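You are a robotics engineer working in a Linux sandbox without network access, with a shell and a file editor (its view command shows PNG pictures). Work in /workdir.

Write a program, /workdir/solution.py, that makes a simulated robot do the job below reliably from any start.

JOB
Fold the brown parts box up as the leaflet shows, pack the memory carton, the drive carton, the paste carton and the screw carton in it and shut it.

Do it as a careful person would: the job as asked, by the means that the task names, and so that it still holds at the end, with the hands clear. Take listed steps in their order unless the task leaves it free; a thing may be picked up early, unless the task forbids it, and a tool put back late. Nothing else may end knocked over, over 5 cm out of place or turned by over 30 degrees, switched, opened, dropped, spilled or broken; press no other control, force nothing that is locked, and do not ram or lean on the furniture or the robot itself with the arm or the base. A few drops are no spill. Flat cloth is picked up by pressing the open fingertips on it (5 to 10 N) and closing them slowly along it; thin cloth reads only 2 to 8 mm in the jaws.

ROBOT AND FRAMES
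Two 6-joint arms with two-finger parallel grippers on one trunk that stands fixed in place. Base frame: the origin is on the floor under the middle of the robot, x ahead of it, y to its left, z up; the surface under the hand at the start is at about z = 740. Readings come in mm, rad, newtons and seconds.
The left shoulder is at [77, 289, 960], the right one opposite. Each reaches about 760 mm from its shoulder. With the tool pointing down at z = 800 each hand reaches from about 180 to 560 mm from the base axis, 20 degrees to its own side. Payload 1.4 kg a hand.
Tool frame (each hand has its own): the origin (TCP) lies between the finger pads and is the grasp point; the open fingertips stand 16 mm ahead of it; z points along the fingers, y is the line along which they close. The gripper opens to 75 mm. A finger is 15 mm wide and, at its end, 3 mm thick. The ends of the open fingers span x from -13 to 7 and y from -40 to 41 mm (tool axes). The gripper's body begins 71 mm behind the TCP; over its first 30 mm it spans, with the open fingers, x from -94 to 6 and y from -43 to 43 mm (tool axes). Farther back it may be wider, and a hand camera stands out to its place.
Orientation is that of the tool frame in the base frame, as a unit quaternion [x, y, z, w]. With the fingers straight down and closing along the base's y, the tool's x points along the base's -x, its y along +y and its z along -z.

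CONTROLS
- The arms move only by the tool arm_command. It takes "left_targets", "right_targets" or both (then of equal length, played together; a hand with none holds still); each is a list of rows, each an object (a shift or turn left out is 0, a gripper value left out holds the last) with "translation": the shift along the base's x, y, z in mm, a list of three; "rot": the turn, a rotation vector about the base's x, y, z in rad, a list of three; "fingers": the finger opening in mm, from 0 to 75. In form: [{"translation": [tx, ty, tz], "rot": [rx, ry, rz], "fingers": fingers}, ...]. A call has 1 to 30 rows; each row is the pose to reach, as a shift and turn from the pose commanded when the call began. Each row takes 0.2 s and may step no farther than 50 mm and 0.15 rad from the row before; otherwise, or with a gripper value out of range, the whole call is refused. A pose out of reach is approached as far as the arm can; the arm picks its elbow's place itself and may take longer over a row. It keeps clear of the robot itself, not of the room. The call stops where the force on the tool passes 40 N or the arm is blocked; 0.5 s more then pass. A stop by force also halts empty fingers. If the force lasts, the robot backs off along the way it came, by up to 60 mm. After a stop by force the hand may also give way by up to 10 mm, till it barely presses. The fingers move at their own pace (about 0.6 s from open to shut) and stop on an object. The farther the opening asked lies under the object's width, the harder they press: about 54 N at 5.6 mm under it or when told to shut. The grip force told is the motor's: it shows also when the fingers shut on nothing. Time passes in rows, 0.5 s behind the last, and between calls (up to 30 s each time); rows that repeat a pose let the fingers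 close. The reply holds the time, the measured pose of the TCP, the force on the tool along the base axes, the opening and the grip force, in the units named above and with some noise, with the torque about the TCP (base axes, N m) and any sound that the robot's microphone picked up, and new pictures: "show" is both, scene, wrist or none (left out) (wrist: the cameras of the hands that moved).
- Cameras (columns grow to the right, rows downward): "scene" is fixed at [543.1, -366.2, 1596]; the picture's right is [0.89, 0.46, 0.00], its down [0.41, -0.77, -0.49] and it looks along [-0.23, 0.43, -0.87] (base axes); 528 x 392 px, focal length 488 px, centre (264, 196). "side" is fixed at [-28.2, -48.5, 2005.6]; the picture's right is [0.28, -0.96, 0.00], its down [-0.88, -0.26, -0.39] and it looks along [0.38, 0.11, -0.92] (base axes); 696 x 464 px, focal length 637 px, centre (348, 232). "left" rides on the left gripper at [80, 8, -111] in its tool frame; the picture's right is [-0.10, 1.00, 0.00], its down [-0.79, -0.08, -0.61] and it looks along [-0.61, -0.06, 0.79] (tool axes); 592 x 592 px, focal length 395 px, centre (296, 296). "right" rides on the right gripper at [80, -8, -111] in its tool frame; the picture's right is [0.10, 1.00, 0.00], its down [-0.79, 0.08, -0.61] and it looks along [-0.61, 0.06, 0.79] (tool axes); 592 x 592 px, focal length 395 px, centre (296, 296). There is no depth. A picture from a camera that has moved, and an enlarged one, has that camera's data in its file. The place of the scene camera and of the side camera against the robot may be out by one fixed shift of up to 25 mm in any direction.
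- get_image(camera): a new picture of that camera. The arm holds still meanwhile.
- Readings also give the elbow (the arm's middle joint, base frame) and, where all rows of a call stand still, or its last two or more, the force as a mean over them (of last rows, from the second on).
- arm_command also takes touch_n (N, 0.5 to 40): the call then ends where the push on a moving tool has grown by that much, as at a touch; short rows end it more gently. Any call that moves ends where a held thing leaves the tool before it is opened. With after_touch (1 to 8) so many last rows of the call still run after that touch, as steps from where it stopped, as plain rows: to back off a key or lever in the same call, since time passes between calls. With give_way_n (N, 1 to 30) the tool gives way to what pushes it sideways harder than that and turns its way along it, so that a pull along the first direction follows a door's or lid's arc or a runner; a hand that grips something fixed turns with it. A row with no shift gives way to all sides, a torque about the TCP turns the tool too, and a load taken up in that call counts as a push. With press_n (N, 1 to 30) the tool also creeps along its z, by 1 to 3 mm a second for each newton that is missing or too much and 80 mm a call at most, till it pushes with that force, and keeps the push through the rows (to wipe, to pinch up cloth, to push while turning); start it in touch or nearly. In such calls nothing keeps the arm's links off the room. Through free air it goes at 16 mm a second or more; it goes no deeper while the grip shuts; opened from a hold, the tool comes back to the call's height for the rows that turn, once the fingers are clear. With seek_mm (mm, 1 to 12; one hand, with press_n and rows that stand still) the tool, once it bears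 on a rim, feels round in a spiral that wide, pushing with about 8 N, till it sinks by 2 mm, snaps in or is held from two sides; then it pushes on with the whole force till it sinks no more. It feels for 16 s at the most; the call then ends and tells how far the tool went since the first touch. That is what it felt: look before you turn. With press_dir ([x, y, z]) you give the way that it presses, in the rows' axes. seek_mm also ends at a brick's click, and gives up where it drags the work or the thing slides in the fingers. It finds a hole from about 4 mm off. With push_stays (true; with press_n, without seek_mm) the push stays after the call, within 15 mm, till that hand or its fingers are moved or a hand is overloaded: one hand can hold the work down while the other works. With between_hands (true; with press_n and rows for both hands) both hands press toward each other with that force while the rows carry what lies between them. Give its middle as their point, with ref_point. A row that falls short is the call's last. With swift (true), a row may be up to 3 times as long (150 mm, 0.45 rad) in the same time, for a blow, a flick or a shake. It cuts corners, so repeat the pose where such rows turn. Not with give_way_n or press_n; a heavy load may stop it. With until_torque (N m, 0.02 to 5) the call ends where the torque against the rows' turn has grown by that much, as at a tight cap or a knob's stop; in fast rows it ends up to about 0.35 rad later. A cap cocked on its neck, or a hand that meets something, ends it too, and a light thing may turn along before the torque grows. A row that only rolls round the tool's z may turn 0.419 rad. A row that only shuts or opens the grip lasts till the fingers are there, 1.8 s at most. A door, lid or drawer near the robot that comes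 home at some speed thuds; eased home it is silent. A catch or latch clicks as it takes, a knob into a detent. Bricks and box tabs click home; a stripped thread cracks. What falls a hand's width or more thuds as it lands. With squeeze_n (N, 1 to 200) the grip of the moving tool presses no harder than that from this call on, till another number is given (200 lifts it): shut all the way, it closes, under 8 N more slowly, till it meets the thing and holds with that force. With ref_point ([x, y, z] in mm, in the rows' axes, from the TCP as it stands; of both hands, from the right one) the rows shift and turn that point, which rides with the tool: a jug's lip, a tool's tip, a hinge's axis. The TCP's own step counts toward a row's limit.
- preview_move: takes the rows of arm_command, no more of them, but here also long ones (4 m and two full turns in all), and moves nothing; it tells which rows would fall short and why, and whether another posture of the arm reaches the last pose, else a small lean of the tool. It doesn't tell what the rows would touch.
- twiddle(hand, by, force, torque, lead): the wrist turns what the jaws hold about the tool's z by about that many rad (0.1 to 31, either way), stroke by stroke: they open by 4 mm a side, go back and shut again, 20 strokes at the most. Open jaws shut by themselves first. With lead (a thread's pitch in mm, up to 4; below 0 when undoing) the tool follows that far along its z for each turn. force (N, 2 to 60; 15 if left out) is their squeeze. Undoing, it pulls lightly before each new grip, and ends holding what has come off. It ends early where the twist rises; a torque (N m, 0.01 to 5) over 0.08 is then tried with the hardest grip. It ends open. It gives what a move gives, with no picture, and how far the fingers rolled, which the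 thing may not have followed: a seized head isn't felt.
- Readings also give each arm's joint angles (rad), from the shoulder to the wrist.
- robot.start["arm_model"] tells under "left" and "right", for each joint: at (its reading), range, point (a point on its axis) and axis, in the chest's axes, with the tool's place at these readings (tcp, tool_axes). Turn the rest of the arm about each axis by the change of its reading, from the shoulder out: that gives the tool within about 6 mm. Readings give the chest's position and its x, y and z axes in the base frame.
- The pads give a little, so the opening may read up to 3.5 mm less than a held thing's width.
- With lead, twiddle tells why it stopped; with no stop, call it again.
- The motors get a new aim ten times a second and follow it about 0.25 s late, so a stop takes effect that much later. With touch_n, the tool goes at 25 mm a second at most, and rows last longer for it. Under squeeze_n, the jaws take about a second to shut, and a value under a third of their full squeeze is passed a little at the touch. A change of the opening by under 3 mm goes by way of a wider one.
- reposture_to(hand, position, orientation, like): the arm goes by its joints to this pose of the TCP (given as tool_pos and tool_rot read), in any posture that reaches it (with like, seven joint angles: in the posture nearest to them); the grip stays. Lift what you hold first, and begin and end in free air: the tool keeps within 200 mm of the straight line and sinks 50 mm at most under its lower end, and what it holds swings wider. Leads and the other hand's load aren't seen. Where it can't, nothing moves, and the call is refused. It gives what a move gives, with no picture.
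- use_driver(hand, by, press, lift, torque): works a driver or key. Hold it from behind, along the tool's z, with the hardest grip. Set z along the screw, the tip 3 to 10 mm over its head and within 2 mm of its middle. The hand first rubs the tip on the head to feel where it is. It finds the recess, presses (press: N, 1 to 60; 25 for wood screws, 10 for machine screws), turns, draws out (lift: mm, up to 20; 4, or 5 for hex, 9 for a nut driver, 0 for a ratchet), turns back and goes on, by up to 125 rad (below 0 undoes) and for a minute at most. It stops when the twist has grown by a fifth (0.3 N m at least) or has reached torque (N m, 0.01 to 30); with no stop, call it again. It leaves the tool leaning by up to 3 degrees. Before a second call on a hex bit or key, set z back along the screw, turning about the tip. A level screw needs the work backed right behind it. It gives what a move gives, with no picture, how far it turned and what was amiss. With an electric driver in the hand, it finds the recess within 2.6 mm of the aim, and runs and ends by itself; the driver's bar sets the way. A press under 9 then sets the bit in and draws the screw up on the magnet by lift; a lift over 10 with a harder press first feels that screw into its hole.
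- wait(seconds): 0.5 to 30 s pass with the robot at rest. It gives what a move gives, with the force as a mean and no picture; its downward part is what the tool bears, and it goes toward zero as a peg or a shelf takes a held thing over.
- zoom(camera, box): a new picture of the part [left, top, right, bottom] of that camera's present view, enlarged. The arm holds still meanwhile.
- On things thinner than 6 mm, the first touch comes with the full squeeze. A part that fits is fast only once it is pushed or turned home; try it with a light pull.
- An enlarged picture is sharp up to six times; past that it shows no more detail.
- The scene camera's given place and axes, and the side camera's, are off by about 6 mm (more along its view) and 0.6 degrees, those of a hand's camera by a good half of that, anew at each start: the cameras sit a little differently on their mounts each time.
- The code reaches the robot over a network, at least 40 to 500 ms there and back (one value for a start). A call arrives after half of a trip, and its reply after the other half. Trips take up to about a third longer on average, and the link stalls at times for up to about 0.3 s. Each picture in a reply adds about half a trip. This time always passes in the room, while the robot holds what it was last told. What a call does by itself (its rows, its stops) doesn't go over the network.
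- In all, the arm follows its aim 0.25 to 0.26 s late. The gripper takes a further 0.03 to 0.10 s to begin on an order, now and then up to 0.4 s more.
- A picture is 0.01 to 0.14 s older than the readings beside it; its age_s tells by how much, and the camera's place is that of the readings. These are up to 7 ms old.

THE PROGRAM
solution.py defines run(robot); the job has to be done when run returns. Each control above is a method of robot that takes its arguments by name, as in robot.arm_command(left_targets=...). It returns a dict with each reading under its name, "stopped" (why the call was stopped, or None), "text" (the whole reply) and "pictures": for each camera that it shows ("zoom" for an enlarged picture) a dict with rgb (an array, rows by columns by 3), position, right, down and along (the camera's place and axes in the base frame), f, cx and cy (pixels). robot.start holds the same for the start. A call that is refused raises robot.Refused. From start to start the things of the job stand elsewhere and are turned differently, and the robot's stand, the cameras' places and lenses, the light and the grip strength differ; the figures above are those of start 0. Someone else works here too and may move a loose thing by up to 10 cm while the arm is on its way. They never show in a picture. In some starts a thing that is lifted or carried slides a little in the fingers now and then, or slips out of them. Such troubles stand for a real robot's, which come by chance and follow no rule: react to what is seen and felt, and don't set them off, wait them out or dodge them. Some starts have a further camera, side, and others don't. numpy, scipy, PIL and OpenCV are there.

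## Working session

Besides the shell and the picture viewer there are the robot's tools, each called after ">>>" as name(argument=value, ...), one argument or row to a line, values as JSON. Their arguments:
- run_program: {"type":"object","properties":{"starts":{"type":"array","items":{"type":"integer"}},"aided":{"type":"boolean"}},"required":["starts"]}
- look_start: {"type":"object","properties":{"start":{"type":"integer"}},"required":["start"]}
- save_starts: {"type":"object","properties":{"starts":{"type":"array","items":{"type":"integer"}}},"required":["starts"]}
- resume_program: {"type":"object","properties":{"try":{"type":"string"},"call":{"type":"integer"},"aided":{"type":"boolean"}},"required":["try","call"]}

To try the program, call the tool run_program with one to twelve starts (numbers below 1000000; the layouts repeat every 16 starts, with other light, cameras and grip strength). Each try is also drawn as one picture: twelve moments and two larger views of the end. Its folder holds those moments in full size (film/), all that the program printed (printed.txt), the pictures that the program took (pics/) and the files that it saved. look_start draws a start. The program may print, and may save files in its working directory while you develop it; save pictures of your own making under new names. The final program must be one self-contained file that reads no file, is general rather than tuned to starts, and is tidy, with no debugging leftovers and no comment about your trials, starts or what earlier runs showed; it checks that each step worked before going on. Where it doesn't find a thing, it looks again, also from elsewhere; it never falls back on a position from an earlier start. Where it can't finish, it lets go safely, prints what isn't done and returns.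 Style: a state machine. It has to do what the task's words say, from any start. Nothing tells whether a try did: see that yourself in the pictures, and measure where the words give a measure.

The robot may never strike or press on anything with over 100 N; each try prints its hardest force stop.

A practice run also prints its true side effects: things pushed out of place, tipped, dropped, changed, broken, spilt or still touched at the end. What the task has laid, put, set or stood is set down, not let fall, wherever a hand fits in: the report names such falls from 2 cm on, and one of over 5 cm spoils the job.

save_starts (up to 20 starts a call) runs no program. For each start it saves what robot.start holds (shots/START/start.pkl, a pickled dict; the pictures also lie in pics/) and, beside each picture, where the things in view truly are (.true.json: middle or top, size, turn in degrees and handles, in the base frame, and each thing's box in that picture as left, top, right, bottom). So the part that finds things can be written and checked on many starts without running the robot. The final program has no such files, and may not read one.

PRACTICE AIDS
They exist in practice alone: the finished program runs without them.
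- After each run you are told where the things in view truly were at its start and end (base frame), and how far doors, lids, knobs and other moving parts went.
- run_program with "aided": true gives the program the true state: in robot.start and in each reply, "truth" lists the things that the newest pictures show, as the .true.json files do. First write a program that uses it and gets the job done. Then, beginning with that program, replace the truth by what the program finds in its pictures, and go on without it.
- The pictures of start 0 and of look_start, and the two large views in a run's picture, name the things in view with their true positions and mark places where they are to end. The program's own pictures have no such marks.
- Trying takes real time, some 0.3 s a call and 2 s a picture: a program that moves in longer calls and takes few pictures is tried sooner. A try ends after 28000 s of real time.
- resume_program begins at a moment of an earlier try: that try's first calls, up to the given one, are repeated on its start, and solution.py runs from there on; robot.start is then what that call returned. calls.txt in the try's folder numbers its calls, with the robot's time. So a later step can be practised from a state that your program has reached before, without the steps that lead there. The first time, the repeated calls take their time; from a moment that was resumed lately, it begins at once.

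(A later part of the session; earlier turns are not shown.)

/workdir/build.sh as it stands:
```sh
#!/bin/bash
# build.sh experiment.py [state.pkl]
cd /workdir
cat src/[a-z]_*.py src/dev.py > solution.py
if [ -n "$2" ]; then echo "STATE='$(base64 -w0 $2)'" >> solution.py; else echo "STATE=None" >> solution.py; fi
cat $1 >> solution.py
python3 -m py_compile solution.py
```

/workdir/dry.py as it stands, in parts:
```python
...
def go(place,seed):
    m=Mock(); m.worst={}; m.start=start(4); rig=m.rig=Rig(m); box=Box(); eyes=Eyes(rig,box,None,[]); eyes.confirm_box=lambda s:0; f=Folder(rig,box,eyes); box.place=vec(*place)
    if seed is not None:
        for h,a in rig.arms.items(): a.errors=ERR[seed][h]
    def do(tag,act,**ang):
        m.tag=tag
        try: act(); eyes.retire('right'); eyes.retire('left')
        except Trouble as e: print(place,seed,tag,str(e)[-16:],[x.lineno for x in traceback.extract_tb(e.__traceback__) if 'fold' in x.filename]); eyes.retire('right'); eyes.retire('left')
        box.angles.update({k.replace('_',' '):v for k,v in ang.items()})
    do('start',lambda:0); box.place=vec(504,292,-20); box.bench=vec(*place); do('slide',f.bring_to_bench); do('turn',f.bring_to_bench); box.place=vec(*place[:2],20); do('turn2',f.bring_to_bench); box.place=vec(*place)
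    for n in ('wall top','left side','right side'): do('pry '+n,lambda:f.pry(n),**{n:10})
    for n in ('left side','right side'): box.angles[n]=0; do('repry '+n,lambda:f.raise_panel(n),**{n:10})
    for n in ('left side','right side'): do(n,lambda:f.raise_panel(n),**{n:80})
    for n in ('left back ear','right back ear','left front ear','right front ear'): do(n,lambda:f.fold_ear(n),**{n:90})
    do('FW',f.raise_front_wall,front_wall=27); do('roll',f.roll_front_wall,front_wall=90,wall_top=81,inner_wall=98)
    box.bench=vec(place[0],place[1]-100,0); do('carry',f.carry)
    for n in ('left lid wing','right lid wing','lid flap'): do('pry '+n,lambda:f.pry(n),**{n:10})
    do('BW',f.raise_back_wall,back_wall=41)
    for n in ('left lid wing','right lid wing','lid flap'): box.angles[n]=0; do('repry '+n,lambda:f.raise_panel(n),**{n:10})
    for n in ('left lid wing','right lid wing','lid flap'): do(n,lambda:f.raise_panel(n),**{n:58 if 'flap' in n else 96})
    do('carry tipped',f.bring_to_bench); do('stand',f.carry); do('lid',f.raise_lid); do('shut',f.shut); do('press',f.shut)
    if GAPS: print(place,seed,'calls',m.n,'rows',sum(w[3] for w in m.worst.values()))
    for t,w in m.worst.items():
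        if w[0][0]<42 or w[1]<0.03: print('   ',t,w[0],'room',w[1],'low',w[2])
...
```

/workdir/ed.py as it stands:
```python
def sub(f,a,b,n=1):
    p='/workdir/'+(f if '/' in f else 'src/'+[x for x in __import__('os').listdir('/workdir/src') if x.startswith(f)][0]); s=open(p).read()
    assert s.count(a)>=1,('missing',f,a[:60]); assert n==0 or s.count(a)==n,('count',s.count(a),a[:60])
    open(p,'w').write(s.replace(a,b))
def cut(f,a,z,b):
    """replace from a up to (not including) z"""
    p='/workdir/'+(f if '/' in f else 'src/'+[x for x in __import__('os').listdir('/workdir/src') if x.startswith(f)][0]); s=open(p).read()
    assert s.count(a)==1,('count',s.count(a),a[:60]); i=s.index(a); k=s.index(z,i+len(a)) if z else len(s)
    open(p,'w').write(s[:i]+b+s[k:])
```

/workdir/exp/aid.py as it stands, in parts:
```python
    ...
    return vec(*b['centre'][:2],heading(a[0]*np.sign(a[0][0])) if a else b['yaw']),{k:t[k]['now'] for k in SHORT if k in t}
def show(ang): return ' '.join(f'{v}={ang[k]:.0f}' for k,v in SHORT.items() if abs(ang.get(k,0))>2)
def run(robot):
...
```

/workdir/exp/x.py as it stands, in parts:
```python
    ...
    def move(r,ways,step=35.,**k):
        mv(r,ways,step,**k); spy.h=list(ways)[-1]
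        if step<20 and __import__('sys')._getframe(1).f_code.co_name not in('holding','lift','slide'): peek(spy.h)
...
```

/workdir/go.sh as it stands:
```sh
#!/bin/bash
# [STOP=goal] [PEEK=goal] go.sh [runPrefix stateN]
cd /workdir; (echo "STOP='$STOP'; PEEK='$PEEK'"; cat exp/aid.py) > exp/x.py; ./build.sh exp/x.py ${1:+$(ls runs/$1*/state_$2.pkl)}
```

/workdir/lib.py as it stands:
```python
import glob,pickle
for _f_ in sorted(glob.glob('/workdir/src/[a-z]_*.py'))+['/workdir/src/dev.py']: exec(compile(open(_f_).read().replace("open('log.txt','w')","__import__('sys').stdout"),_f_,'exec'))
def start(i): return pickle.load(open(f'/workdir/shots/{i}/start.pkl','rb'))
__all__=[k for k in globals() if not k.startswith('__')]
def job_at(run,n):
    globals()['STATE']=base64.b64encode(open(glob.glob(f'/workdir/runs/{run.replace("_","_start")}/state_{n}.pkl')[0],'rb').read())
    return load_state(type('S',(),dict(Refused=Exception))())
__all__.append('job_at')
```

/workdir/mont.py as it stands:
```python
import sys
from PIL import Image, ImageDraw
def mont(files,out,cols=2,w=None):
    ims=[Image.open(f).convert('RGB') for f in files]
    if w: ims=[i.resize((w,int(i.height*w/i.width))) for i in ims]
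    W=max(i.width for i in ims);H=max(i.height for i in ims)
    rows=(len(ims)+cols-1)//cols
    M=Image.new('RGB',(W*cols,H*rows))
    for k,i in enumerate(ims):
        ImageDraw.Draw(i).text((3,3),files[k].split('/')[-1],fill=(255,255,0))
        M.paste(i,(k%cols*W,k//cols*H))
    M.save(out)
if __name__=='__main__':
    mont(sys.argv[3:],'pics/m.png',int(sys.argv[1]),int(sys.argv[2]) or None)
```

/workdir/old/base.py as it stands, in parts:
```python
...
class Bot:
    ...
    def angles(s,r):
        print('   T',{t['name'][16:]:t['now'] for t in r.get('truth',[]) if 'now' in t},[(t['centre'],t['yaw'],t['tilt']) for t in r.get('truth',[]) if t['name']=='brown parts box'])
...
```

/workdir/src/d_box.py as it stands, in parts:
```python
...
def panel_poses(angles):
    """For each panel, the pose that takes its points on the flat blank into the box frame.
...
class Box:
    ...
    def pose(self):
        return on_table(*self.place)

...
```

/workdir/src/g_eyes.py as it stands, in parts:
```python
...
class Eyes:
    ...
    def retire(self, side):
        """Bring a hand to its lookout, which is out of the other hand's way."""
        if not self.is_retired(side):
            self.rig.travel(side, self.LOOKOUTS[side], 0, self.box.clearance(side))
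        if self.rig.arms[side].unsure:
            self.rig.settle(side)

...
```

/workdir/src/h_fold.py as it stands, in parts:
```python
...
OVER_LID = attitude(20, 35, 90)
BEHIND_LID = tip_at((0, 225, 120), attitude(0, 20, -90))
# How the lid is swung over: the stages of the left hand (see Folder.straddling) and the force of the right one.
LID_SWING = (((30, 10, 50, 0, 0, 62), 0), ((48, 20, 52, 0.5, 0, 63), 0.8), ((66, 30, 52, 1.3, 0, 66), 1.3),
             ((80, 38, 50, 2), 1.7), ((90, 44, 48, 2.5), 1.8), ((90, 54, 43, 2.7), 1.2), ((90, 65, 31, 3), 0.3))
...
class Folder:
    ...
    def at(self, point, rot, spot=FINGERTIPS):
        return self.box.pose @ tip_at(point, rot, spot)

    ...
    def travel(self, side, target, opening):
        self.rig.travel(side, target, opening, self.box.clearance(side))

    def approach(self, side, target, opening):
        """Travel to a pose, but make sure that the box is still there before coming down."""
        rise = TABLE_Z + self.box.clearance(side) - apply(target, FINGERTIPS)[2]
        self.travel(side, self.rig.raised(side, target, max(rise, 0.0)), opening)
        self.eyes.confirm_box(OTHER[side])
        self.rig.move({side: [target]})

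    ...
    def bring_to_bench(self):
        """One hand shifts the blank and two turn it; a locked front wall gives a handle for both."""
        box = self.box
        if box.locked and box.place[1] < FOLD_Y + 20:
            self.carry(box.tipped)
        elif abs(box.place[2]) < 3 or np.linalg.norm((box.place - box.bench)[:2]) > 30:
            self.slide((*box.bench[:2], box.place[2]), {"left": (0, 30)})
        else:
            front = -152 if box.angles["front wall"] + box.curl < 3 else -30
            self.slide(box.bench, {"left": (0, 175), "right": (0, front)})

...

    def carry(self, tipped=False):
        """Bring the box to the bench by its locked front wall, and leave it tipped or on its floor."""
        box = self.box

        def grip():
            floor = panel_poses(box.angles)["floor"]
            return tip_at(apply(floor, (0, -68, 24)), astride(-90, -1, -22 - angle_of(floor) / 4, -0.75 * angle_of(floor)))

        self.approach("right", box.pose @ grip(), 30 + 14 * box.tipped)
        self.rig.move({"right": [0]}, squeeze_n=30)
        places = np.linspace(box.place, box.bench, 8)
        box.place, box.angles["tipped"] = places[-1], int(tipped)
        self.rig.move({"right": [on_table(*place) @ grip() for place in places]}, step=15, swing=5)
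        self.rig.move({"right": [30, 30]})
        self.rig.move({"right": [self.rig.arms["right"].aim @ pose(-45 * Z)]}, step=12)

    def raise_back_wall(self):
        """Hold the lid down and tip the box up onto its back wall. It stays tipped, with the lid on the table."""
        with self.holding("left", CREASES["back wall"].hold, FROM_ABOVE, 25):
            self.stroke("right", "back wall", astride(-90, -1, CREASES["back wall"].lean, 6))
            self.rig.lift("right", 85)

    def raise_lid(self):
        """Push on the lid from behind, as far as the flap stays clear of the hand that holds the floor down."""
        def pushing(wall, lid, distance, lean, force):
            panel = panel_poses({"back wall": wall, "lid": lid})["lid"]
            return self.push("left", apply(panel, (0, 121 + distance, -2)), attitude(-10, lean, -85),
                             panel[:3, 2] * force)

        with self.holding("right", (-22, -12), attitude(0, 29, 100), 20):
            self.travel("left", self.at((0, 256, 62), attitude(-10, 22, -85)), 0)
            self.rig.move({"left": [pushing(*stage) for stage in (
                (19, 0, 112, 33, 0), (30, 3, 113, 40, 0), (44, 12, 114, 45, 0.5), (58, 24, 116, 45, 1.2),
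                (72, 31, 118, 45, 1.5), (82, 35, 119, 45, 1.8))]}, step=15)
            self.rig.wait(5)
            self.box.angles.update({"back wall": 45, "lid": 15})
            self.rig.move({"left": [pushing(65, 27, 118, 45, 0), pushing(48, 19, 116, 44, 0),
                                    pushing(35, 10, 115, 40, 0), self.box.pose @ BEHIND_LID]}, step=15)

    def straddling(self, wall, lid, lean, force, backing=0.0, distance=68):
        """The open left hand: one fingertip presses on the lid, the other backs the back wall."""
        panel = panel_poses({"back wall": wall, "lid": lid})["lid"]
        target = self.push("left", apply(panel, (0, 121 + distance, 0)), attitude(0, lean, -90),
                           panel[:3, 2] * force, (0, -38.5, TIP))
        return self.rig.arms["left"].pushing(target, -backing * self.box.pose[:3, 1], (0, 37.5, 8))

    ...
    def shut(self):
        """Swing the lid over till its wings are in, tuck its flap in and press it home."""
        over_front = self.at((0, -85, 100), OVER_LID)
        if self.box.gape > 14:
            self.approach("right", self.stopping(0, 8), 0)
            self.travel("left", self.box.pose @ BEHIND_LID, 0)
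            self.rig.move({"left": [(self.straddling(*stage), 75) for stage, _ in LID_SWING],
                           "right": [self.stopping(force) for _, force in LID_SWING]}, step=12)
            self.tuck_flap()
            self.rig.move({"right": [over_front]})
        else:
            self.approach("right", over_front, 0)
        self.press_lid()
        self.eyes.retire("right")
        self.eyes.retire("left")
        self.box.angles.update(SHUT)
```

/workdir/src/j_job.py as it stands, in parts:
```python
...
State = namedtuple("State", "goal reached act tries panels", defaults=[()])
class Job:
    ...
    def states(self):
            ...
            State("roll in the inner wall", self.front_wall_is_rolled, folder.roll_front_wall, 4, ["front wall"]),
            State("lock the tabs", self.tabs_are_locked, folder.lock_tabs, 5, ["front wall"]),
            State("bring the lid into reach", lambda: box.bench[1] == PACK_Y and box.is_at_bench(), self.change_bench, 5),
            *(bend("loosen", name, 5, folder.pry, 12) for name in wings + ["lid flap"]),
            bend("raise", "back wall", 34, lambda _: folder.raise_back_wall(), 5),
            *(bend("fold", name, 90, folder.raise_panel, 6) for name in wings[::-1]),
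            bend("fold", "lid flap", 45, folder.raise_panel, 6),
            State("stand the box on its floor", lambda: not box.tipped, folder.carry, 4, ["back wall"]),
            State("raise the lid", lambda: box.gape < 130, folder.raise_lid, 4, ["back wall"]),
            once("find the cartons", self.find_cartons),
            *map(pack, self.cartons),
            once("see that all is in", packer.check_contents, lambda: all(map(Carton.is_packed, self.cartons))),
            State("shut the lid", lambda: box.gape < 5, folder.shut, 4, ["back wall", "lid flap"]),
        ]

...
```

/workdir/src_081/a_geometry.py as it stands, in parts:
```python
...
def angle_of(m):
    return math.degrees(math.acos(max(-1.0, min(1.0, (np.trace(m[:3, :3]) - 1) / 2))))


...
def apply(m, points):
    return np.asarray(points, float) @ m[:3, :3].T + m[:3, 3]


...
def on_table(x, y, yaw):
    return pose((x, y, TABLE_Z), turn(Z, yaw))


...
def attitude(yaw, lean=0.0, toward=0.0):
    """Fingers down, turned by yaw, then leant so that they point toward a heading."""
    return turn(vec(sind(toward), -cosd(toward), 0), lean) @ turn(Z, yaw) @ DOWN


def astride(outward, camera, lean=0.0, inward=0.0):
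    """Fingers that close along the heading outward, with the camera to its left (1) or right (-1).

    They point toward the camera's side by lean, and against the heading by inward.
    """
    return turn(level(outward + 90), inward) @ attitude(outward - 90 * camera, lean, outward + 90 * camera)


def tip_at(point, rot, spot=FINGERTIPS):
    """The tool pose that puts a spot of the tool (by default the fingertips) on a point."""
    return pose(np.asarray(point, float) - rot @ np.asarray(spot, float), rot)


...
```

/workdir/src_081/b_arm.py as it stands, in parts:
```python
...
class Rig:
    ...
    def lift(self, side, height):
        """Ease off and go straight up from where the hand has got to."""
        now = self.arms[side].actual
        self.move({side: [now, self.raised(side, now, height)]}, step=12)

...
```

```bash
cd /workdir; ls pics | head -60; ls runs | tail -20
```

```text
m.png
m060.png
m062.png
o.png
scenes.png
078_start109
078_start96
078_start97
078_start98
078_start99
079_start102
080_start110
080_start111
080_start112
080_start113
080_start114
080_start115
080_start116
080_start117
080_start118
080_start119
080_start120
080_start121
081_start96
082_start96
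```

```bash
cd /workdir && cat ed.py && python3 - <<'E'
from ed import *
cut('h','    def carry(','    def raise_back_wall','''    def carry(self):
        """Take the box by its locked front wall and stand it on its floor at the bench."""
        box, floor = self.box, panel_poses(self.box.angles)["floor"]
        point, tilt = (0, -68, 24), angle_of(floor)
        self.approach("right", self.at(apply(floor, point), astride(-90, -1, -22 - tilt / 6, -tilt / 4)), 30 + tilt / 2)
        self.rig.move({"right": [0]}, squeeze_n=30)
        places = np.linspace(box.place, box.bench, 8)
        box.place, box.angles["tipped"] = places[-1], 0
        self.rig.move({"right": [on_table(*place) @ tip_at(point, astride(-90, -1, -22)) for place in places]},
                      step=15, swing=5)
        self.rig.move({"right": [26, 26]})
        self.rig.lift("right", 45)

''')
sub('h','self.carry(box.tipped)','self.carry()')
E
grep -n "def carry" -A12 src_080/h_fold.py
sed -i "s/do('carry tipped',f.bring_to_bench); //" dry.py
GAPS=1 OMP_NUM_THREADS=1 python3 dry.py "[((440,158,2),3),((393,150,0),4),((442,160,2),0),((442,160,2),14)]"
```

```text
def sub(f,a,b,n=1):
    p='/workdir/'+(f if '/' in f else 'src/'+[x for x in __import__('os').listdir('/workdir/src') if x.startswith(f)][0]); s=open(p).read()
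    assert s.count(a)>=1,('missing',f,a[:60]); assert n==0 or s.count(a)==n,('count',s.count(a),a[:60])
    open(p,'w').write(s.replace(a,b))
def cut(f,a,z,b):
    """replace from a up to (not including) z"""
    p='/workdir/'+(f if '/' in f else 'src/'+[x for x in __import__('os').listdir('/workdir/src') if x.startswith(f)][0]); s=open(p).read()
    assert s.count(a)==1,('count',s.count(a),a[:60]); i=s.index(a); k=s.index(z,i+len(a)) if z else len(s)
    open(p,'w').write(s[:i]+b+s[k:])
309:    def carry(self, goal):
310-        """Slide the box to a place by its locked front wall."""
311-        grip = tip_at((0, -68, 24), astride(-90, -1, -22))
312-        self.approach("right", self.box.pose @ grip, 30)
313-        self.rig.move({"right": [0]}, squeeze_n=30)
314-        places = np.linspace(self.box.place, goal, 8)[1:]
315-        self.box.place = vec(*goal)
316-        self.rig.move({"right": [on_table(*place) @ grip for place in places]}, step=15, swing=5)
317-        self.rig.move({"right": [30, 30]})
318-        self.rig.lift("right", 45)
319-
320-    def lift_by_wing(self):
321-        """Pinch the lid's left wing and pull lid and back wall up by it."""
(440, 158, 2) 3 calls 351 rows 2770
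    FW (38, 'body', 'f2') room 0.206 low 47
    roll (27, 'f1', 'f2') room 0.383 low 47
    BW (37, 'j4', 'f2') room 0.155 low 61
    right lid wing (21, 'f1', 'j5') room 0.125 low 20
    lid flap (35, 'f1', 'j5') room 0.195 low 19
    shut (31, 'f1', 'body') room 0.1 low 58
(393, 150, 0) 4 calls 351 rows 2675
    roll (36, 'f1', 'f2') room 0.312 low 45
    BW (41, 'j4', 'f2') room 0.312 low 61
    left lid wing (35, 'f1', 'body') room 0.186 low 21
    right lid wing (22, 'body', 'j5') room 0.146 low 22
    lid flap (26, 'f1', 'body') room 0.267 low 20
    stand (41, 'body', 'j5') room 0.312 low 96
(442, 160, 2) 0 calls 351 rows 2698
    start (88, 'f1', 'body') room 0.004 low 294
    FW (38, 'fore', 'j5') room 0.027 low 54
    roll (30, 'f2', 'f2') room 0.349 low 54
    right lid wing (26, 'f1', 'j5') room 0.089 low 17
    lid flap (37, 'f1', 'j5') room 0.239 low 15
    shut (21, 'f1', 'body') room 0.127 low 54
(442, 160, 2) 14 calls 351 rows 2698
    start (85, 'f1', 'body') room -0.005 low 295
    right front ear (39, 'body', 'cam') room 0.016 low 50
    FW (38, 'body', 'f2') room 0.03 low 51
    roll (31, 'f1', 'body') room 0.358 low 51
    right lid wing (23, 'f1', 'j5') room 0.097 low 16
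    lid flap (32, 'f1', 'j5') room 0.205 low 14
    shut (22, 'f1', 'body') room 0.121 low 54
```

```bash
cd /workdir && sed -i "s/^def show(ang): return ' '.join(f'{v}={ang\[k\]:.0f}' for k,v in SHORT.items() if abs(ang.get(k,0))>2)/def show(ang): return ' '.join(f'{v}={ang[k]:.0f}' for k,v in SHORT.items() if abs(ang.get(k,0))>2)+' TIP=9'*int(ang.get('tipped',0))/" exp/aid.py && grep -n "def show" exp/aid.py && PEEK="stand" ./go.sh 078_start96 345
```

```text
8:def show(ang): return ' '.join(f'{v}={ang[k]:.0f}' for k,v in SHORT.items() if abs(ang.get(k,0))>2)+' TIP=9'*int(ang.get('tipped',0))
```

>>> resume_program(
  try="078_start96",
  call=345,
  aided=true,
)

```text
start 96: the program ran to its end; ended at 1067 s after 217 calls; force stops 1, the hardest at 41 N; side effects: none; picture: runs/083_start96/film.png
truly, at the start (base frame, mm): brown parts box middle [424.0, 154.0, 741.0], turned 2.0 degrees; memory carton middle [430.0, -137.0, 749.0], turned -165.0 degrees; brown parts box inside top [424.0, 155.0, 743.0], turned 2.0 degrees; drive carton middle [450.0, -212.0, 749.0], turned 9.0 degrees; paste carton middle [544.0, -87.0, 750.0], turned -18.0 degrees; screw carton middle [625.0, -134.0, 750.0], turned -144.0 degrees; thumb screw middle [333.0, -600.0, 789.0], turned -90.0 degrees; red shroud middle [375.0, -520.0, 787.0], turned -90.0 degrees; thumb screw middle [333.0, -440.0, 789.0], turned -90.0 degrees; black fan middle [375.0, -556.0, 775.0], turned -90.0 degrees; black fan middle [375.0, -484.0, 775.0], turned -90.0 degrees; thumb screw middle [417.0, -600.0, 789.0], turned -90.0 degrees; graphics card middle [371.0, -517.0, 766.0], turned -90.0 degrees; thumb screw middle [417.0, -440.0, 789.0], turned -90.0 degrees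; brown parts box left side middle [313.0, 150.0, 741.0], turned to 0.0 degrees (shut 90.0, open 0.0); brown parts box left front ear middle [316.0, 53.0, 742.0], turned to 0.0 degrees (shut 90.0, open 0.0)
truly, at the end (base frame, mm): brown parts box middle [396.0, 72.0, 741.0], turned 0.0 degrees; memory carton middle [422.0, 97.0, 752.0], turned -180.0 degrees; brown parts box inside top [396.0, 74.0, 743.0], turned 0.0 degrees; paste carton middle [366.0, 45.0, 753.0], turned -1.0 degrees; screw carton middle [439.0, 45.0, 753.0], turned -90.0 degrees; brown parts box wall top middle [396.0, 3.0, 790.0], turned to 93.0 degrees (shut 90.0, open 0.0); brown parts box left back ear middle [337.0, 140.0, 766.0], turned to 89.4 degrees (shut 90.0, open 0.0); brown parts box front wall middle [396.0, 0.0, 766.0], turned to 89.4 degrees (shut 90.0, open 0.0); brown parts box back wall middle [396.0, 145.0, 766.0], turned to 87.5 degrees (shut 90.0, open 0.0); brown parts box lid flap middle [396.0, 12.0, 769.0], turned to 86.7 degrees (shut 90.0, open 0.0); brown parts box inner wall middle [396.0, 7.0, 766.0], turned to 86.2 degrees (shut 90.0, open 0.0); brown parts box lid middle [396.0, 79.0, 790.0], turned to 93.0 degrees (shut 90.0, open 0.0); brown parts box left lid wing middle [316.0, 76.0, 772.0], turned to 96.4 degrees (shut 90.0, open 0.0); brown parts box left side middle [310.0, 72.0, 766.0], turned to 89.6 degrees (shut 90.0, open 0.0); brown parts box right back ear middle [455.0, 141.0, 766.0], turned to 89.4 degrees (shut 90.0, open 0.0); brown parts box right lid wing middle [476.0, 76.0, 772.0], turned to 97.2 degrees (shut 90.0, open 0.0)
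truly, parts that move: brown parts box left side turns from 90 (shut) to 0 (open) degrees: 0 at the start, 0 to 89.6 on the way, 89.6 at the end; brown parts box left front ear turns from 90 (shut) to 0 (open) degrees: 0 at the start, 0 to 89.6 on the way, 89.6 at the end; brown parts box wall top turns from 90 (shut) to 0 (open) degrees: 79.8 at the start, 79.8 to 93.1 on the way, 93 at the end; brown parts box left lid wing turns from 90 (shut) to 0 (open) degrees: 12.6 at the start, 12.6 to 164.5 on the way, 96.4 at the end; brown parts box front wall turns from 90 (shut) to 0 (open) degrees: 89.5 at the start, 89.4 to 89.8 on the way, 89.4 at the end; brown parts box inner wall turns from 90 (shut) to 0 (open) degrees: 99.2 at the start, 86 to 99.2 on the way, 86.2 at the end; brown parts box lid turns from 90 (shut) to 0 (open) degrees: -0 at the start, -0.1 to 93 on the way, 93 at the end; brown parts box left back ear turns from 90 (shut) to 0 (open) degrees: 91.5 at the start, 89.3 to 91.5 on the way, 89.4 at the end
```

```bash
cd /workdir && ./sum.sh 083; grep -n -B12 -A6 '!#' runs/083_start96/log.txt | cut -c1-200 | tail -70; ls runs/083_start96/p*.jpg
```

```text
== 083_start96 348lo:LS90,RS90,LF90,RF90,LB92,RB91,FW90,WT81,IW98,FL12,LW10,RW8,@394,54,2 367ra:BW40,LW14,TIP9,~(-0,-16,0) 385fo:RW98,~(-0,-16,0) 403fo:LW98,~(0,-16,0) 421fo:FL58,~(1,-17,0) [!#426 stopped in row 9 (right hand): the force on the tool passed its limit at 4] [W: a move of the right hand was cut short] 434st:WT81~93,IW98~86,BW33~39,LID9~1,TIP0,@393,66,1 449ra:BW42~46,LID14~8 463fi: 481pa: 499pa: 517pa: 535pa: 541se: 562sh:LB75~89,RB74~89,BW90~88,LID90,FL54~87,LW106~96 [The box is folded, packed and shut.] [mem 249 cpu 30.379674853] 1066 s q 0.33 0.43
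52- #411 803s l tip(0.7,263.9,6.1) lag(2,12,-1) F(-3,2,1) g55.9/2 dz-6.0
53- #412 806s l tip(0.9,218.0,33.5) lag(-0,10,-1) F(2,3,2) g55.9/2 dz-6.8
54- #414 810s l tip(0.1,266.1,35.8) lag(0,-0,-1) F(-3,-1,-0) g55.9/0 dz-5.7
55- #415 813s l tip(-72.3,202.8,237.6) lag(3,-0,0) F(3,-1,2) g0.0/42 dz0.0
56- #416 816s r tip(-5.2,159.3,14.9) lag(-0,1,-3) F(2,3,-2) g0.0/42 dz0.0
57- #417 820s r tip(-78.8,-159.3,243.0) lag(3,1,0) F(3,2,1) g0.0/41 dz-0.0
58-#421 820s fold the lid flap -> [394.4  53.4   2.1] LS=90 RS=90 LF=90 RF=90 LB=92 RB=90 FW=90 WT=81 IW=98 BW=40 FL=58 LW=97 RW=98 TIP=9 q0.34 t3 @~(1,-17,0)
59- #422 828s r tip(-0.3,-19.9,156.4) lag(-0,1,1) F(-0,2,1) g50.3/0 dz-8.6
60- #423 T LS=89 RS=89 LB=91 RB=90 FW=90 WT=80 IW=99 BW=40 FL=58 LW=97 (394,79,787,2,40)
61- #424 829s r tip(-0.1,-21.7,110.7) lag(-0,-1,2) F(-1,0,2) g50.3/0 dz-8.6
62- #425 832s r tip(0.0,-22.9,108.7) lag(0,-2,0) F(2,2,1) g0.0/0 dz-0.0
63- #426 835s r tip(0.6,-49.2,51.7) lag(0,17,28) F(2,2,5) g0.0/0 dz0.0
64:   !#426 stopped in row 9 (right hand): the force on the tool passed its limit at 41 N (the readings are from after the stop); the commanded pose is now the measured one
65-While trying to stand the box on its floor: a move of the right hand was cut short
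66- #427 836s r tip(-1.8,-52.0,63.8) lag(-2,-3,-3) F(-0,1,-3) g0.0/0 dz0.0
67- #428 839s r tip(-75.0,-162.8,239.1) lag(-0,-3,-3) F(3,2,0) g0.0/0 dz-0.0
68-#434 841s stand the box on its floor -> [393.4  65.6   1. ] LS=90 RS=90 LF=90 RF=90 LB=91 RB=89 FW=90 WT=81 IW=98 BW=33 LID=9 FL=56 LW=97 RW=98 q0.33 t3 WT~93 IW~86 BW~39 LID~1
69- #435 848s r tip(-19.2,-13.1,74.8) lag(3,-1,-1) F(-5,-3,0) g0.0/0 dz0.0
70- #436 T LS=90 RS=90 LB=90 RB=89 FW=89 WT=93 IW=86 BW=39 FL=58 LW=97 (394,73,741,1,0)ls: cannot access 'runs/083_start96/p*.jpg': No such file or directory
```

```bash
cd /workdir && python3 - <<'E'
from ed import *
cut('h','    def carry(','    def raise_back_wall','''    def carry(self):
        """Take the box by its locked front wall and stand it on its floor at the bench."""
        box, grip = self.box, tip_at((0, -68, 22), astride(-90, -1, -22))
        side = "left" if box.tipped else "right"
        self.approach(side, box.pose @ panel_poses(box.angles)["floor"] @ pose(36 * Z) @ grip, 30)
        self.rig.move({side: [box.pose @ panel_poses(box.angles)["floor"] @ grip]})
        self.rig.move({side: [0]}, squeeze_n=30)
        way = [on_table(*place) @ panel_poses({**box.angles, "tipped": share})["floor"] @ grip
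               for place, share in zip(np.linspace(box.place, box.bench, 8), np.linspace(box.tipped, 0, 8))]
        box.place, box.angles["tipped"] = box.bench.copy(), 0
        self.rig.move({side: way}, step=15, swing=5)
        self.rig.move({side: [30, 30]})
        self.rig.lift(side, 45)

''')
E
GAPS=1 OMP_NUM_THREADS=1 python3 dry.py "[((440,158,2),3),((385,141,0),4),((442,141,2),0),((442,160,2),14)]" | grep -v "FW\|roll\|wing\|flap\|ear"
```

```text
(440, 158, 2) 3 calls 353 rows 2775
    BW (37, 'j4', 'f2') room 0.155 low 61
    shut (31, 'f1', 'body') room 0.1 low 58
(385, 141, 0) 4 calls 353 rows 2668
    stand (26, 'j4', 'f1') room 0.312 low 87
(442, 141, 2) 0 calls 353 rows 2691
    start (88, 'f1', 'body') room 0.004 low 294
    BW (40, 'br', 'f2') room 0.086 low 62
    stand (19, 'j4', 'f1') room 0.349 low 96
    shut (20, 'f1', 'body') room 0.148 low 55
(442, 160, 2) 14 calls 353 rows 2704
    start (85, 'f1', 'body') room -0.005 low 295
    stand (39, 'j4', 'f1') room 0.358 low 97
    shut (22, 'f1', 'body') room 0.121 low 54
```

```bash
cd /workdir && python3 - <<'E'
from ed import *
cut('h','    def carry(','    def raise_back_wall','''    def carry(self):
        """Take the box by its locked front wall and stand it on its floor at the bench.

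        Only the left hand can match the slope of a tipped box; the right one then draws back for it.
        """
        rig, box, grip = self.rig, self.box, tip_at((0, -68, 23), astride(-90, -1, -22))
        side = "left" if box.tipped else "right"
        floors = [on_table(*place) @ panel_poses({**box.angles, "tipped": share})["floor"]
                  for place, share in zip(np.linspace(box.place, box.bench, 8), np.linspace(box.tipped, 0, 8))]
        self.approach(side, floors[0] @ pose(36 * Z) @ grip, 30)
        if box.tipped:
            rig.move({"right": [pose(-70 * Y) @ rig.arms["right"].aim]})
        rig.move({side: [floors[0] @ grip]})
        rig.move({side: [0]}, squeeze_n=30)
        box.place, box.angles["tipped"] = box.bench.copy(), 0
        rig.move({side: [floor @ grip for floor in floors[1:]]}, step=15, swing=5)
        rig.move({side: [30, 30]})
        rig.lift(side, 45)
        self.eyes.retire(side)

''')
E
GAPS=1 OMP_NUM_THREADS=1 python3 dry.py "[((385,141,0),4),((442,141,2),0),((442,160,2),14)]" | grep -v "FW\|roll\|wing\|flap\|ear"; STOP="find the cartons" PEEK="stand" ./go.sh 083_start96 421; ls runs/083_start96 | head -50
```

```text
(385, 141, 0) 4 calls 355 rows 2673
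(442, 141, 2) 0 calls 355 rows 2696
    start (88, 'f1', 'body') room 0.004 low 294
    BW (40, 'br', 'f2') room 0.086 low 62
    shut (20, 'f1', 'body') room 0.148 low 55
(442, 160, 2) 14 calls 355 rows 2709
    start (85, 'f1', 'body') room -0.005 low 295
    shut (22, 'f1', 'body') room 0.121 low 54
calls.txt
d_0348_box.pkl
d_0367_box.pkl
d_0385_box.pkl
d_0403_box.pkl
d_0421_box.pkl
d_0434_box.pkl
d_0449_box.pkl
d_0459_table.pkl
d_0463_box.pkl
d_0465_carton.pkl
d_0477_carton.pkl
d_0481_box.pkl
d_0483_carton.pkl
d_0495_carton.pkl
d_0499_box.pkl
d_0501_carton.pkl
d_0513_carton.pkl
d_0517_box.pkl
d_0519_carton.pkl
d_0531_carton.pkl
d_0535_box.pkl
d_0537_carton.pkl
d_0541_box.pkl
d_0562_box.pkl
film
film.png
log.txt
pics
printed.txt
solution.py
state_367.pkl
state_385.pkl
state_403.pkl
state_421.pkl
state_434.pkl
state_449.pkl
state_463.pkl
state_481.pkl
state_499.pkl
state_517.pkl
state_535.pkl
state_541.pkl
state_562.pkl
```

```bash
cd /workdir && sed -n '419,423p' runs/083_start96/calls.txt | cut -c1-150; grep -n "peek" exp/aid.py | cut -c1-220
```

```text
419 820.6 s get_image
420 820.9 s get_image
421 821.1 s zoom
422 827.5 s arm_command
423 827.7 s get_image
43:    def peek(h):
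44:        if PEEK and PEEK in j.goal: cam='side' if 'side' in j.cams else 'scene'; spy.peek(cam,j.cams[cam],.7*apply(j.rig.arms[h].actual,FINGERTIPS)+.3*j.box.pose[:3,3],200)
47:        if step<20 and __import__('sys')._getframe(1).f_code.co_name not in('holding','lift','slide'): peek(spy.h)
```

>>> resume_program(
  try="083_start96",
  call=421,
  aided=true,
)

```text
start 96: the program ran to its end; ended at 883 s after 34 calls; force stops 0; side effects: none; picture: runs/084_start96/film.png
truly, at the start (base frame, mm): brown parts box middle [424.0, 154.0, 741.0], turned 2.0 degrees; memory carton middle [430.0, -137.0, 749.0], turned -165.0 degrees; brown parts box inside top [424.0, 155.0, 743.0], turned 2.0 degrees; drive carton middle [450.0, -212.0, 749.0], turned 9.0 degrees; paste carton middle [544.0, -87.0, 750.0], turned -18.0 degrees; screw carton middle [625.0, -134.0, 750.0], turned -144.0 degrees; thumb screw middle [333.0, -600.0, 789.0], turned -90.0 degrees; red shroud middle [375.0, -520.0, 787.0], turned -90.0 degrees; thumb screw middle [333.0, -440.0, 789.0], turned -90.0 degrees; black fan middle [375.0, -556.0, 775.0], turned -90.0 degrees; black fan middle [375.0, -484.0, 775.0], turned -90.0 degrees; thumb screw middle [417.0, -600.0, 789.0], turned -90.0 degrees; graphics card middle [371.0, -517.0, 766.0], turned -90.0 degrees; thumb screw middle [417.0, -440.0, 789.0], turned -90.0 degrees; brown parts box left side middle [313.0, 150.0, 741.0], turned to 0.0 degrees (shut 90.0, open 0.0); brown parts box left front ear middle [316.0, 53.0, 742.0], turned to 0.0 degrees (shut 90.0, open 0.0)
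truly, at the end (base frame, mm): brown parts box middle [396.0, 56.0, 741.0], turned -2.0 degrees; memory carton middle [430.0, -137.0, 749.0], turned -165.0 degrees; brown parts box inside top [396.0, 58.0, 743.0], turned -2.0 degrees; drive carton middle [450.0, -212.0, 749.0], turned 9.0 degrees; paste carton middle [544.0, -87.0, 750.0], turned -18.0 degrees; screw carton middle [625.0, -134.0, 750.0], turned -144.0 degrees; brown parts box lid flap middle [401.0, 233.0, 902.0], turned to 58.0 degrees (shut 90.0, open 0.0); brown parts box left lid wing middle [320.0, 191.0, 843.0], turned to 97.0 degrees (shut 90.0, open 0.0); brown parts box lid middle [400.0, 202.0, 830.0], turned to 8.0 degrees (shut 90.0, open 0.0); brown parts box wall top middle [394.0, -12.0, 791.0], turned to 79.4 degrees (shut 90.0, open 0.0); brown parts box right lid wing middle [479.0, 186.0, 844.0], turned to 97.9 degrees (shut 90.0, open 0.0); brown parts box front wall middle [394.0, -16.0, 766.0], turned to 89.5 degrees (shut 90.0, open 0.0); brown parts box inner wall middle [394.0, -8.0, 768.0], turned to 99.6 degrees (shut 90.0, open 0.0); brown parts box left back ear middle [339.0, 126.0, 767.0], turned to 90.5 degrees (shut 90.0, open 0.0); brown parts box back wall middle [399.0, 145.0, 759.0], turned to 45.6 degrees (shut 90.0, open 0.0); brown parts box left side middle [309.0, 59.0, 766.0], turned to 88.8 degrees (shut 90.0, open 0.0)
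truly, parts that move: brown parts box left side turns from 90 (shut) to 0 (open) degrees: 0 at the start, 0 to 88.8 on the way, 88.8 at the end; brown parts box left front ear turns from 90 (shut) to 0 (open) degrees: 0 at the start, 0 to 89.6 on the way, 89.6 at the end; brown parts box wall top turns from 90 (shut) to 0 (open) degrees: 79.8 at the start, 79.3 to 79.9 on the way, 79.4 at the end; brown parts box left lid wing turns from 90 (shut) to 0 (open) degrees: 12.6 at the start, 12.6 to 164.5 on the way, 97 at the end; brown parts box front wall turns from 90 (shut) to 0 (open) degrees: 89.5 at the start, 89.5 to 90 on the way, 89.5 at the end; brown parts box inner wall turns from 90 (shut) to 0 (open) degrees: 99.2 at the start, 99.2 to 100.7 on the way, 99.6 at the end; brown parts box lid turns from 90 (shut) to 0 (open) degrees: -0 at the start, -0.1 to 20.7 on the way, 8 at the end; brown parts box left back ear turns from 90 (shut) to 0 (open) degrees: 91.5 at the start, 90.5 to 91.5 on the way, 90.5 at the end
```

```bash
cd /workdir && cut -c1-200 runs/084_start96/log.txt; ls runs/084_start96/*.jpg; python3 mont.py 3 420 runs/084_start96/p*.jpg runs/084_start96/pics/*zoom*
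```

```text
#424 0s fold the lid flap -> [394.3  53.3   2.1] LS=90 RS=90 LF=90 RF=90 LB=92 RB=90 FW=90 WT=81 IW=98 BW=40 FL=58 LW=97 RW=99 TIP=9 q0.34 t1 @~(0,-17,0)
 #425 826s l tip(1.2,1.7,156.5) lag(1,0,2) F(1,0,-0) g30.0/0 dz-19.2
 #426 T LS=89 RS=89 LB=91 RB=90 FW=90 WT=80 IW=99 BW=40 LW=97 (394,79,787,2,40)
 #427 827s l tip(0.5,1.0,136.0) lag(1,-1,1) F(0,1,2) g30.0/0 dz-19.1
 #428 828s r tip(-81.4,-228.5,243.1) lag(3,2,1) F(2,1,0) g0.0/42 dz-0.0
 #429 829s l tip(-2.0,-23.1,110.1) lag(-2,-2,3) F(0,0,2) g30.0/0 dz-19.3
 #430 831s l tip(-2.0,-22.9,109.0) lag(-2,-2,2) F(-1,1,3) g8.9/34 dz-5.7
 #431 834s l tip(-0.1,-69.1,28.4) lag(-0,-1,6) F(-2,2,10) g8.9/34 dz-0.0
 #432 T LS=89 RS=89 LF=90 LB=90 RB=90 FW=90 WT=80 IW=101 BW=40 (396,59,742,0,1)
 #433 836s l tip(-0.9,-68.3,24.0) lag(-1,-0,1) F(-3,4,1) g30.0/0 dz0.1
 #434 838s l tip(-2.1,-68.4,67.5) lag(-1,-0,-2) F(1,-0,-2) g30.0/0 dz0.1
 #435 842s l tip(-81.6,202.2,235.6) lag(-0,-1,-2) F(3,-1,1) g0.0/42 dz0.0
 #436 843s r tip(-76.3,-160.1,242.7) lag(-1,-0,0) F(-3,-2,-2) g0.0/42 dz0.0
#440 843s stand the box on its floor -> [395.2  52.5   0.2] LS=90 RS=90 LF=90 RF=90 LB=91 RB=90 FW=90 WT=81 IW=98 BW=38 LID=3 FL=58 LW=98 RW=98 q0.35 t3 
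 #441 851s r tip(-22.1,-15.0,75.3) lag(-0,-3,-0) F(-6,-2,1) g0.0/41 dz0.0
 #442 T LS=89 RS=89 LB=90 RB=90 FW=90 WT=79 IW=100 BW=40 FL=58 LW=97 (396,59,741,0,0)
 #443 852s r tip(-20.6,-12.7,10.5) lag(1,-1,2) F(0,0,3) g0.0/41 dz0.0
 #444 855s r tip(-18.8,-17.5,-1.8) lag(1,22,23) F(2,2,20) g0.0/42 dz0.0
 #445 858s l tip(-0.9,256.7,61.8) lag(-1,1,0) F(1,1,1) g0.0/42 dz-0.0
 #446 863s l tip(-0.3,26.9,156.7) lag(-0,1,-2) F(2,1,1) g0.0/42 dz-0.0
 #448 873s l tip(-0.8,224.5,120.3) lag(-1,-0,0) F(1,1,-2) g0.0/42 dz-0.0
 #449 876s l tip(-84.9,199.3,237.5) lag(-2,-2,0) F(3,-1,3) g0.0/42 dz-0.0
 #450 878s r tip(-22.8,-13.3,16.4) lag(-1,-1,-2) F(0,-0,-3) g0.0/41 dz0.0
 #451 881s r tip(-76.7,-161.1,241.8) lag(1,1,-1) F(3,2,2) g0.0/42 dz0.0
#455 881s raise the lid -> [396.2  49.1  -1.1] LS=90 RS=90 LF=90 RF=90 LB=90 RB=90 FW=90 WT=81 IW=98 BW=46 LID=8 FL=62 LW=97 RW=98 q0.35 t4 
mem 243 cpu 8.282192861
runs/084_start96/p432.jpgTraceback (most recent call last):
  File "/workdir/mont.py", line 14, in <module>
    mont(sys.argv[3:],'pics/m.png',int(sys.argv[1]),int(sys.argv[2]) or None)
    ~~~~^^^^^^^^^^^^^^^^^^^^^^^^^^^^^^^^^^^^^^^^^^^^^^^^^^^^^^^^^^^^^^^^^^^^^
  File "/workdir/mont.py", line 4, in mont
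    ims=[Image.open(f).convert('RGB') for f in files]
         ~~~~~~~~~~^^^
    raise UnidentifiedImageError(msg)
PIL.UnidentifiedImageError: cannot identify image file 'runs/084_start96/pics/475_zoom.json'
```

View /workdir/pics/m.png

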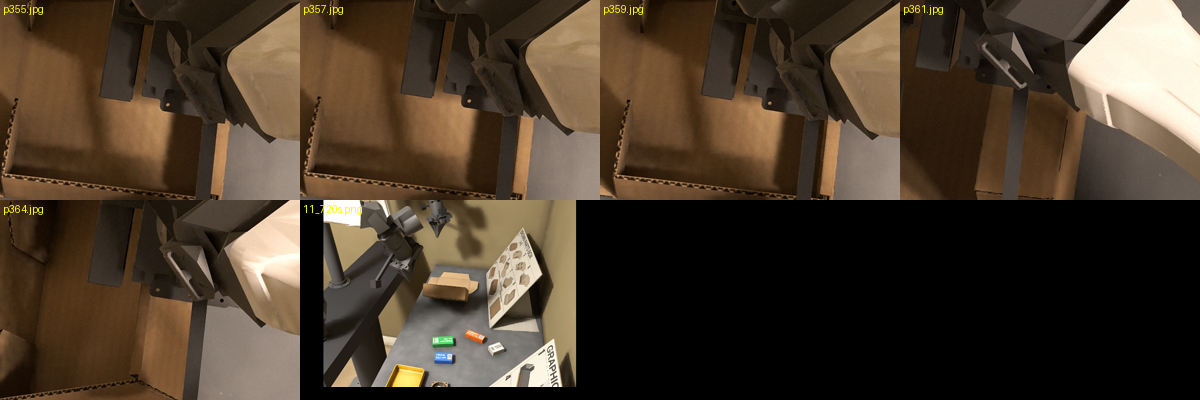

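```bash
cd /workdir && cp -r src src_084 && python3 - <<'E'
from ed import *
cut('h','    def raise_lid(','    def straddling','')
sub('h','BEHIND_LID = tip_at((0, 225, 120), attitude(0, 20, -90))','BEHIND_LID = tip_at((0, 256, 62), attitude(0, 22, -90))')
sub('h','''            self.travel("left", self.box.pose @ BEHIND_LID, 0)
''','''            self.travel("left", self.box.pose @ BEHIND_LID, 0)
            self.rig.move({"left": [self.straddling(*LID_SWING[0][0]), 25, 50, 75]}, step=12)
''')
sub('h','''[(self.straddling(*stage), 75) for stage, _ in LID_SWING]''','''[self.straddling(*stage) for stage, _ in LID_SWING]''')
sub('j','''            State("raise the lid", lambda: box.gape < 130, folder.raise_lid, 4, ["back wall"]),
''','')
E
sed -i "s/do('lid',f.raise_lid); //" dry.py
GAPS=1 OMP_NUM_THREADS=1 python3 dry.py "[((385,141,0),4),((442,165,2),0)]" | grep -v "FW\|roll\|wing\|flap\|ear"; PEEK="shut" ./go.sh 084_start96 440
```

```text
(385, 141, 0) 4 calls 346 rows 2567
(442, 165, 2) 0 calls 346 rows 2605
    start (88, 'f1', 'body') room 0.004 low 294
    shut (21, 'f1', 'body') room 0.092 low 47
```

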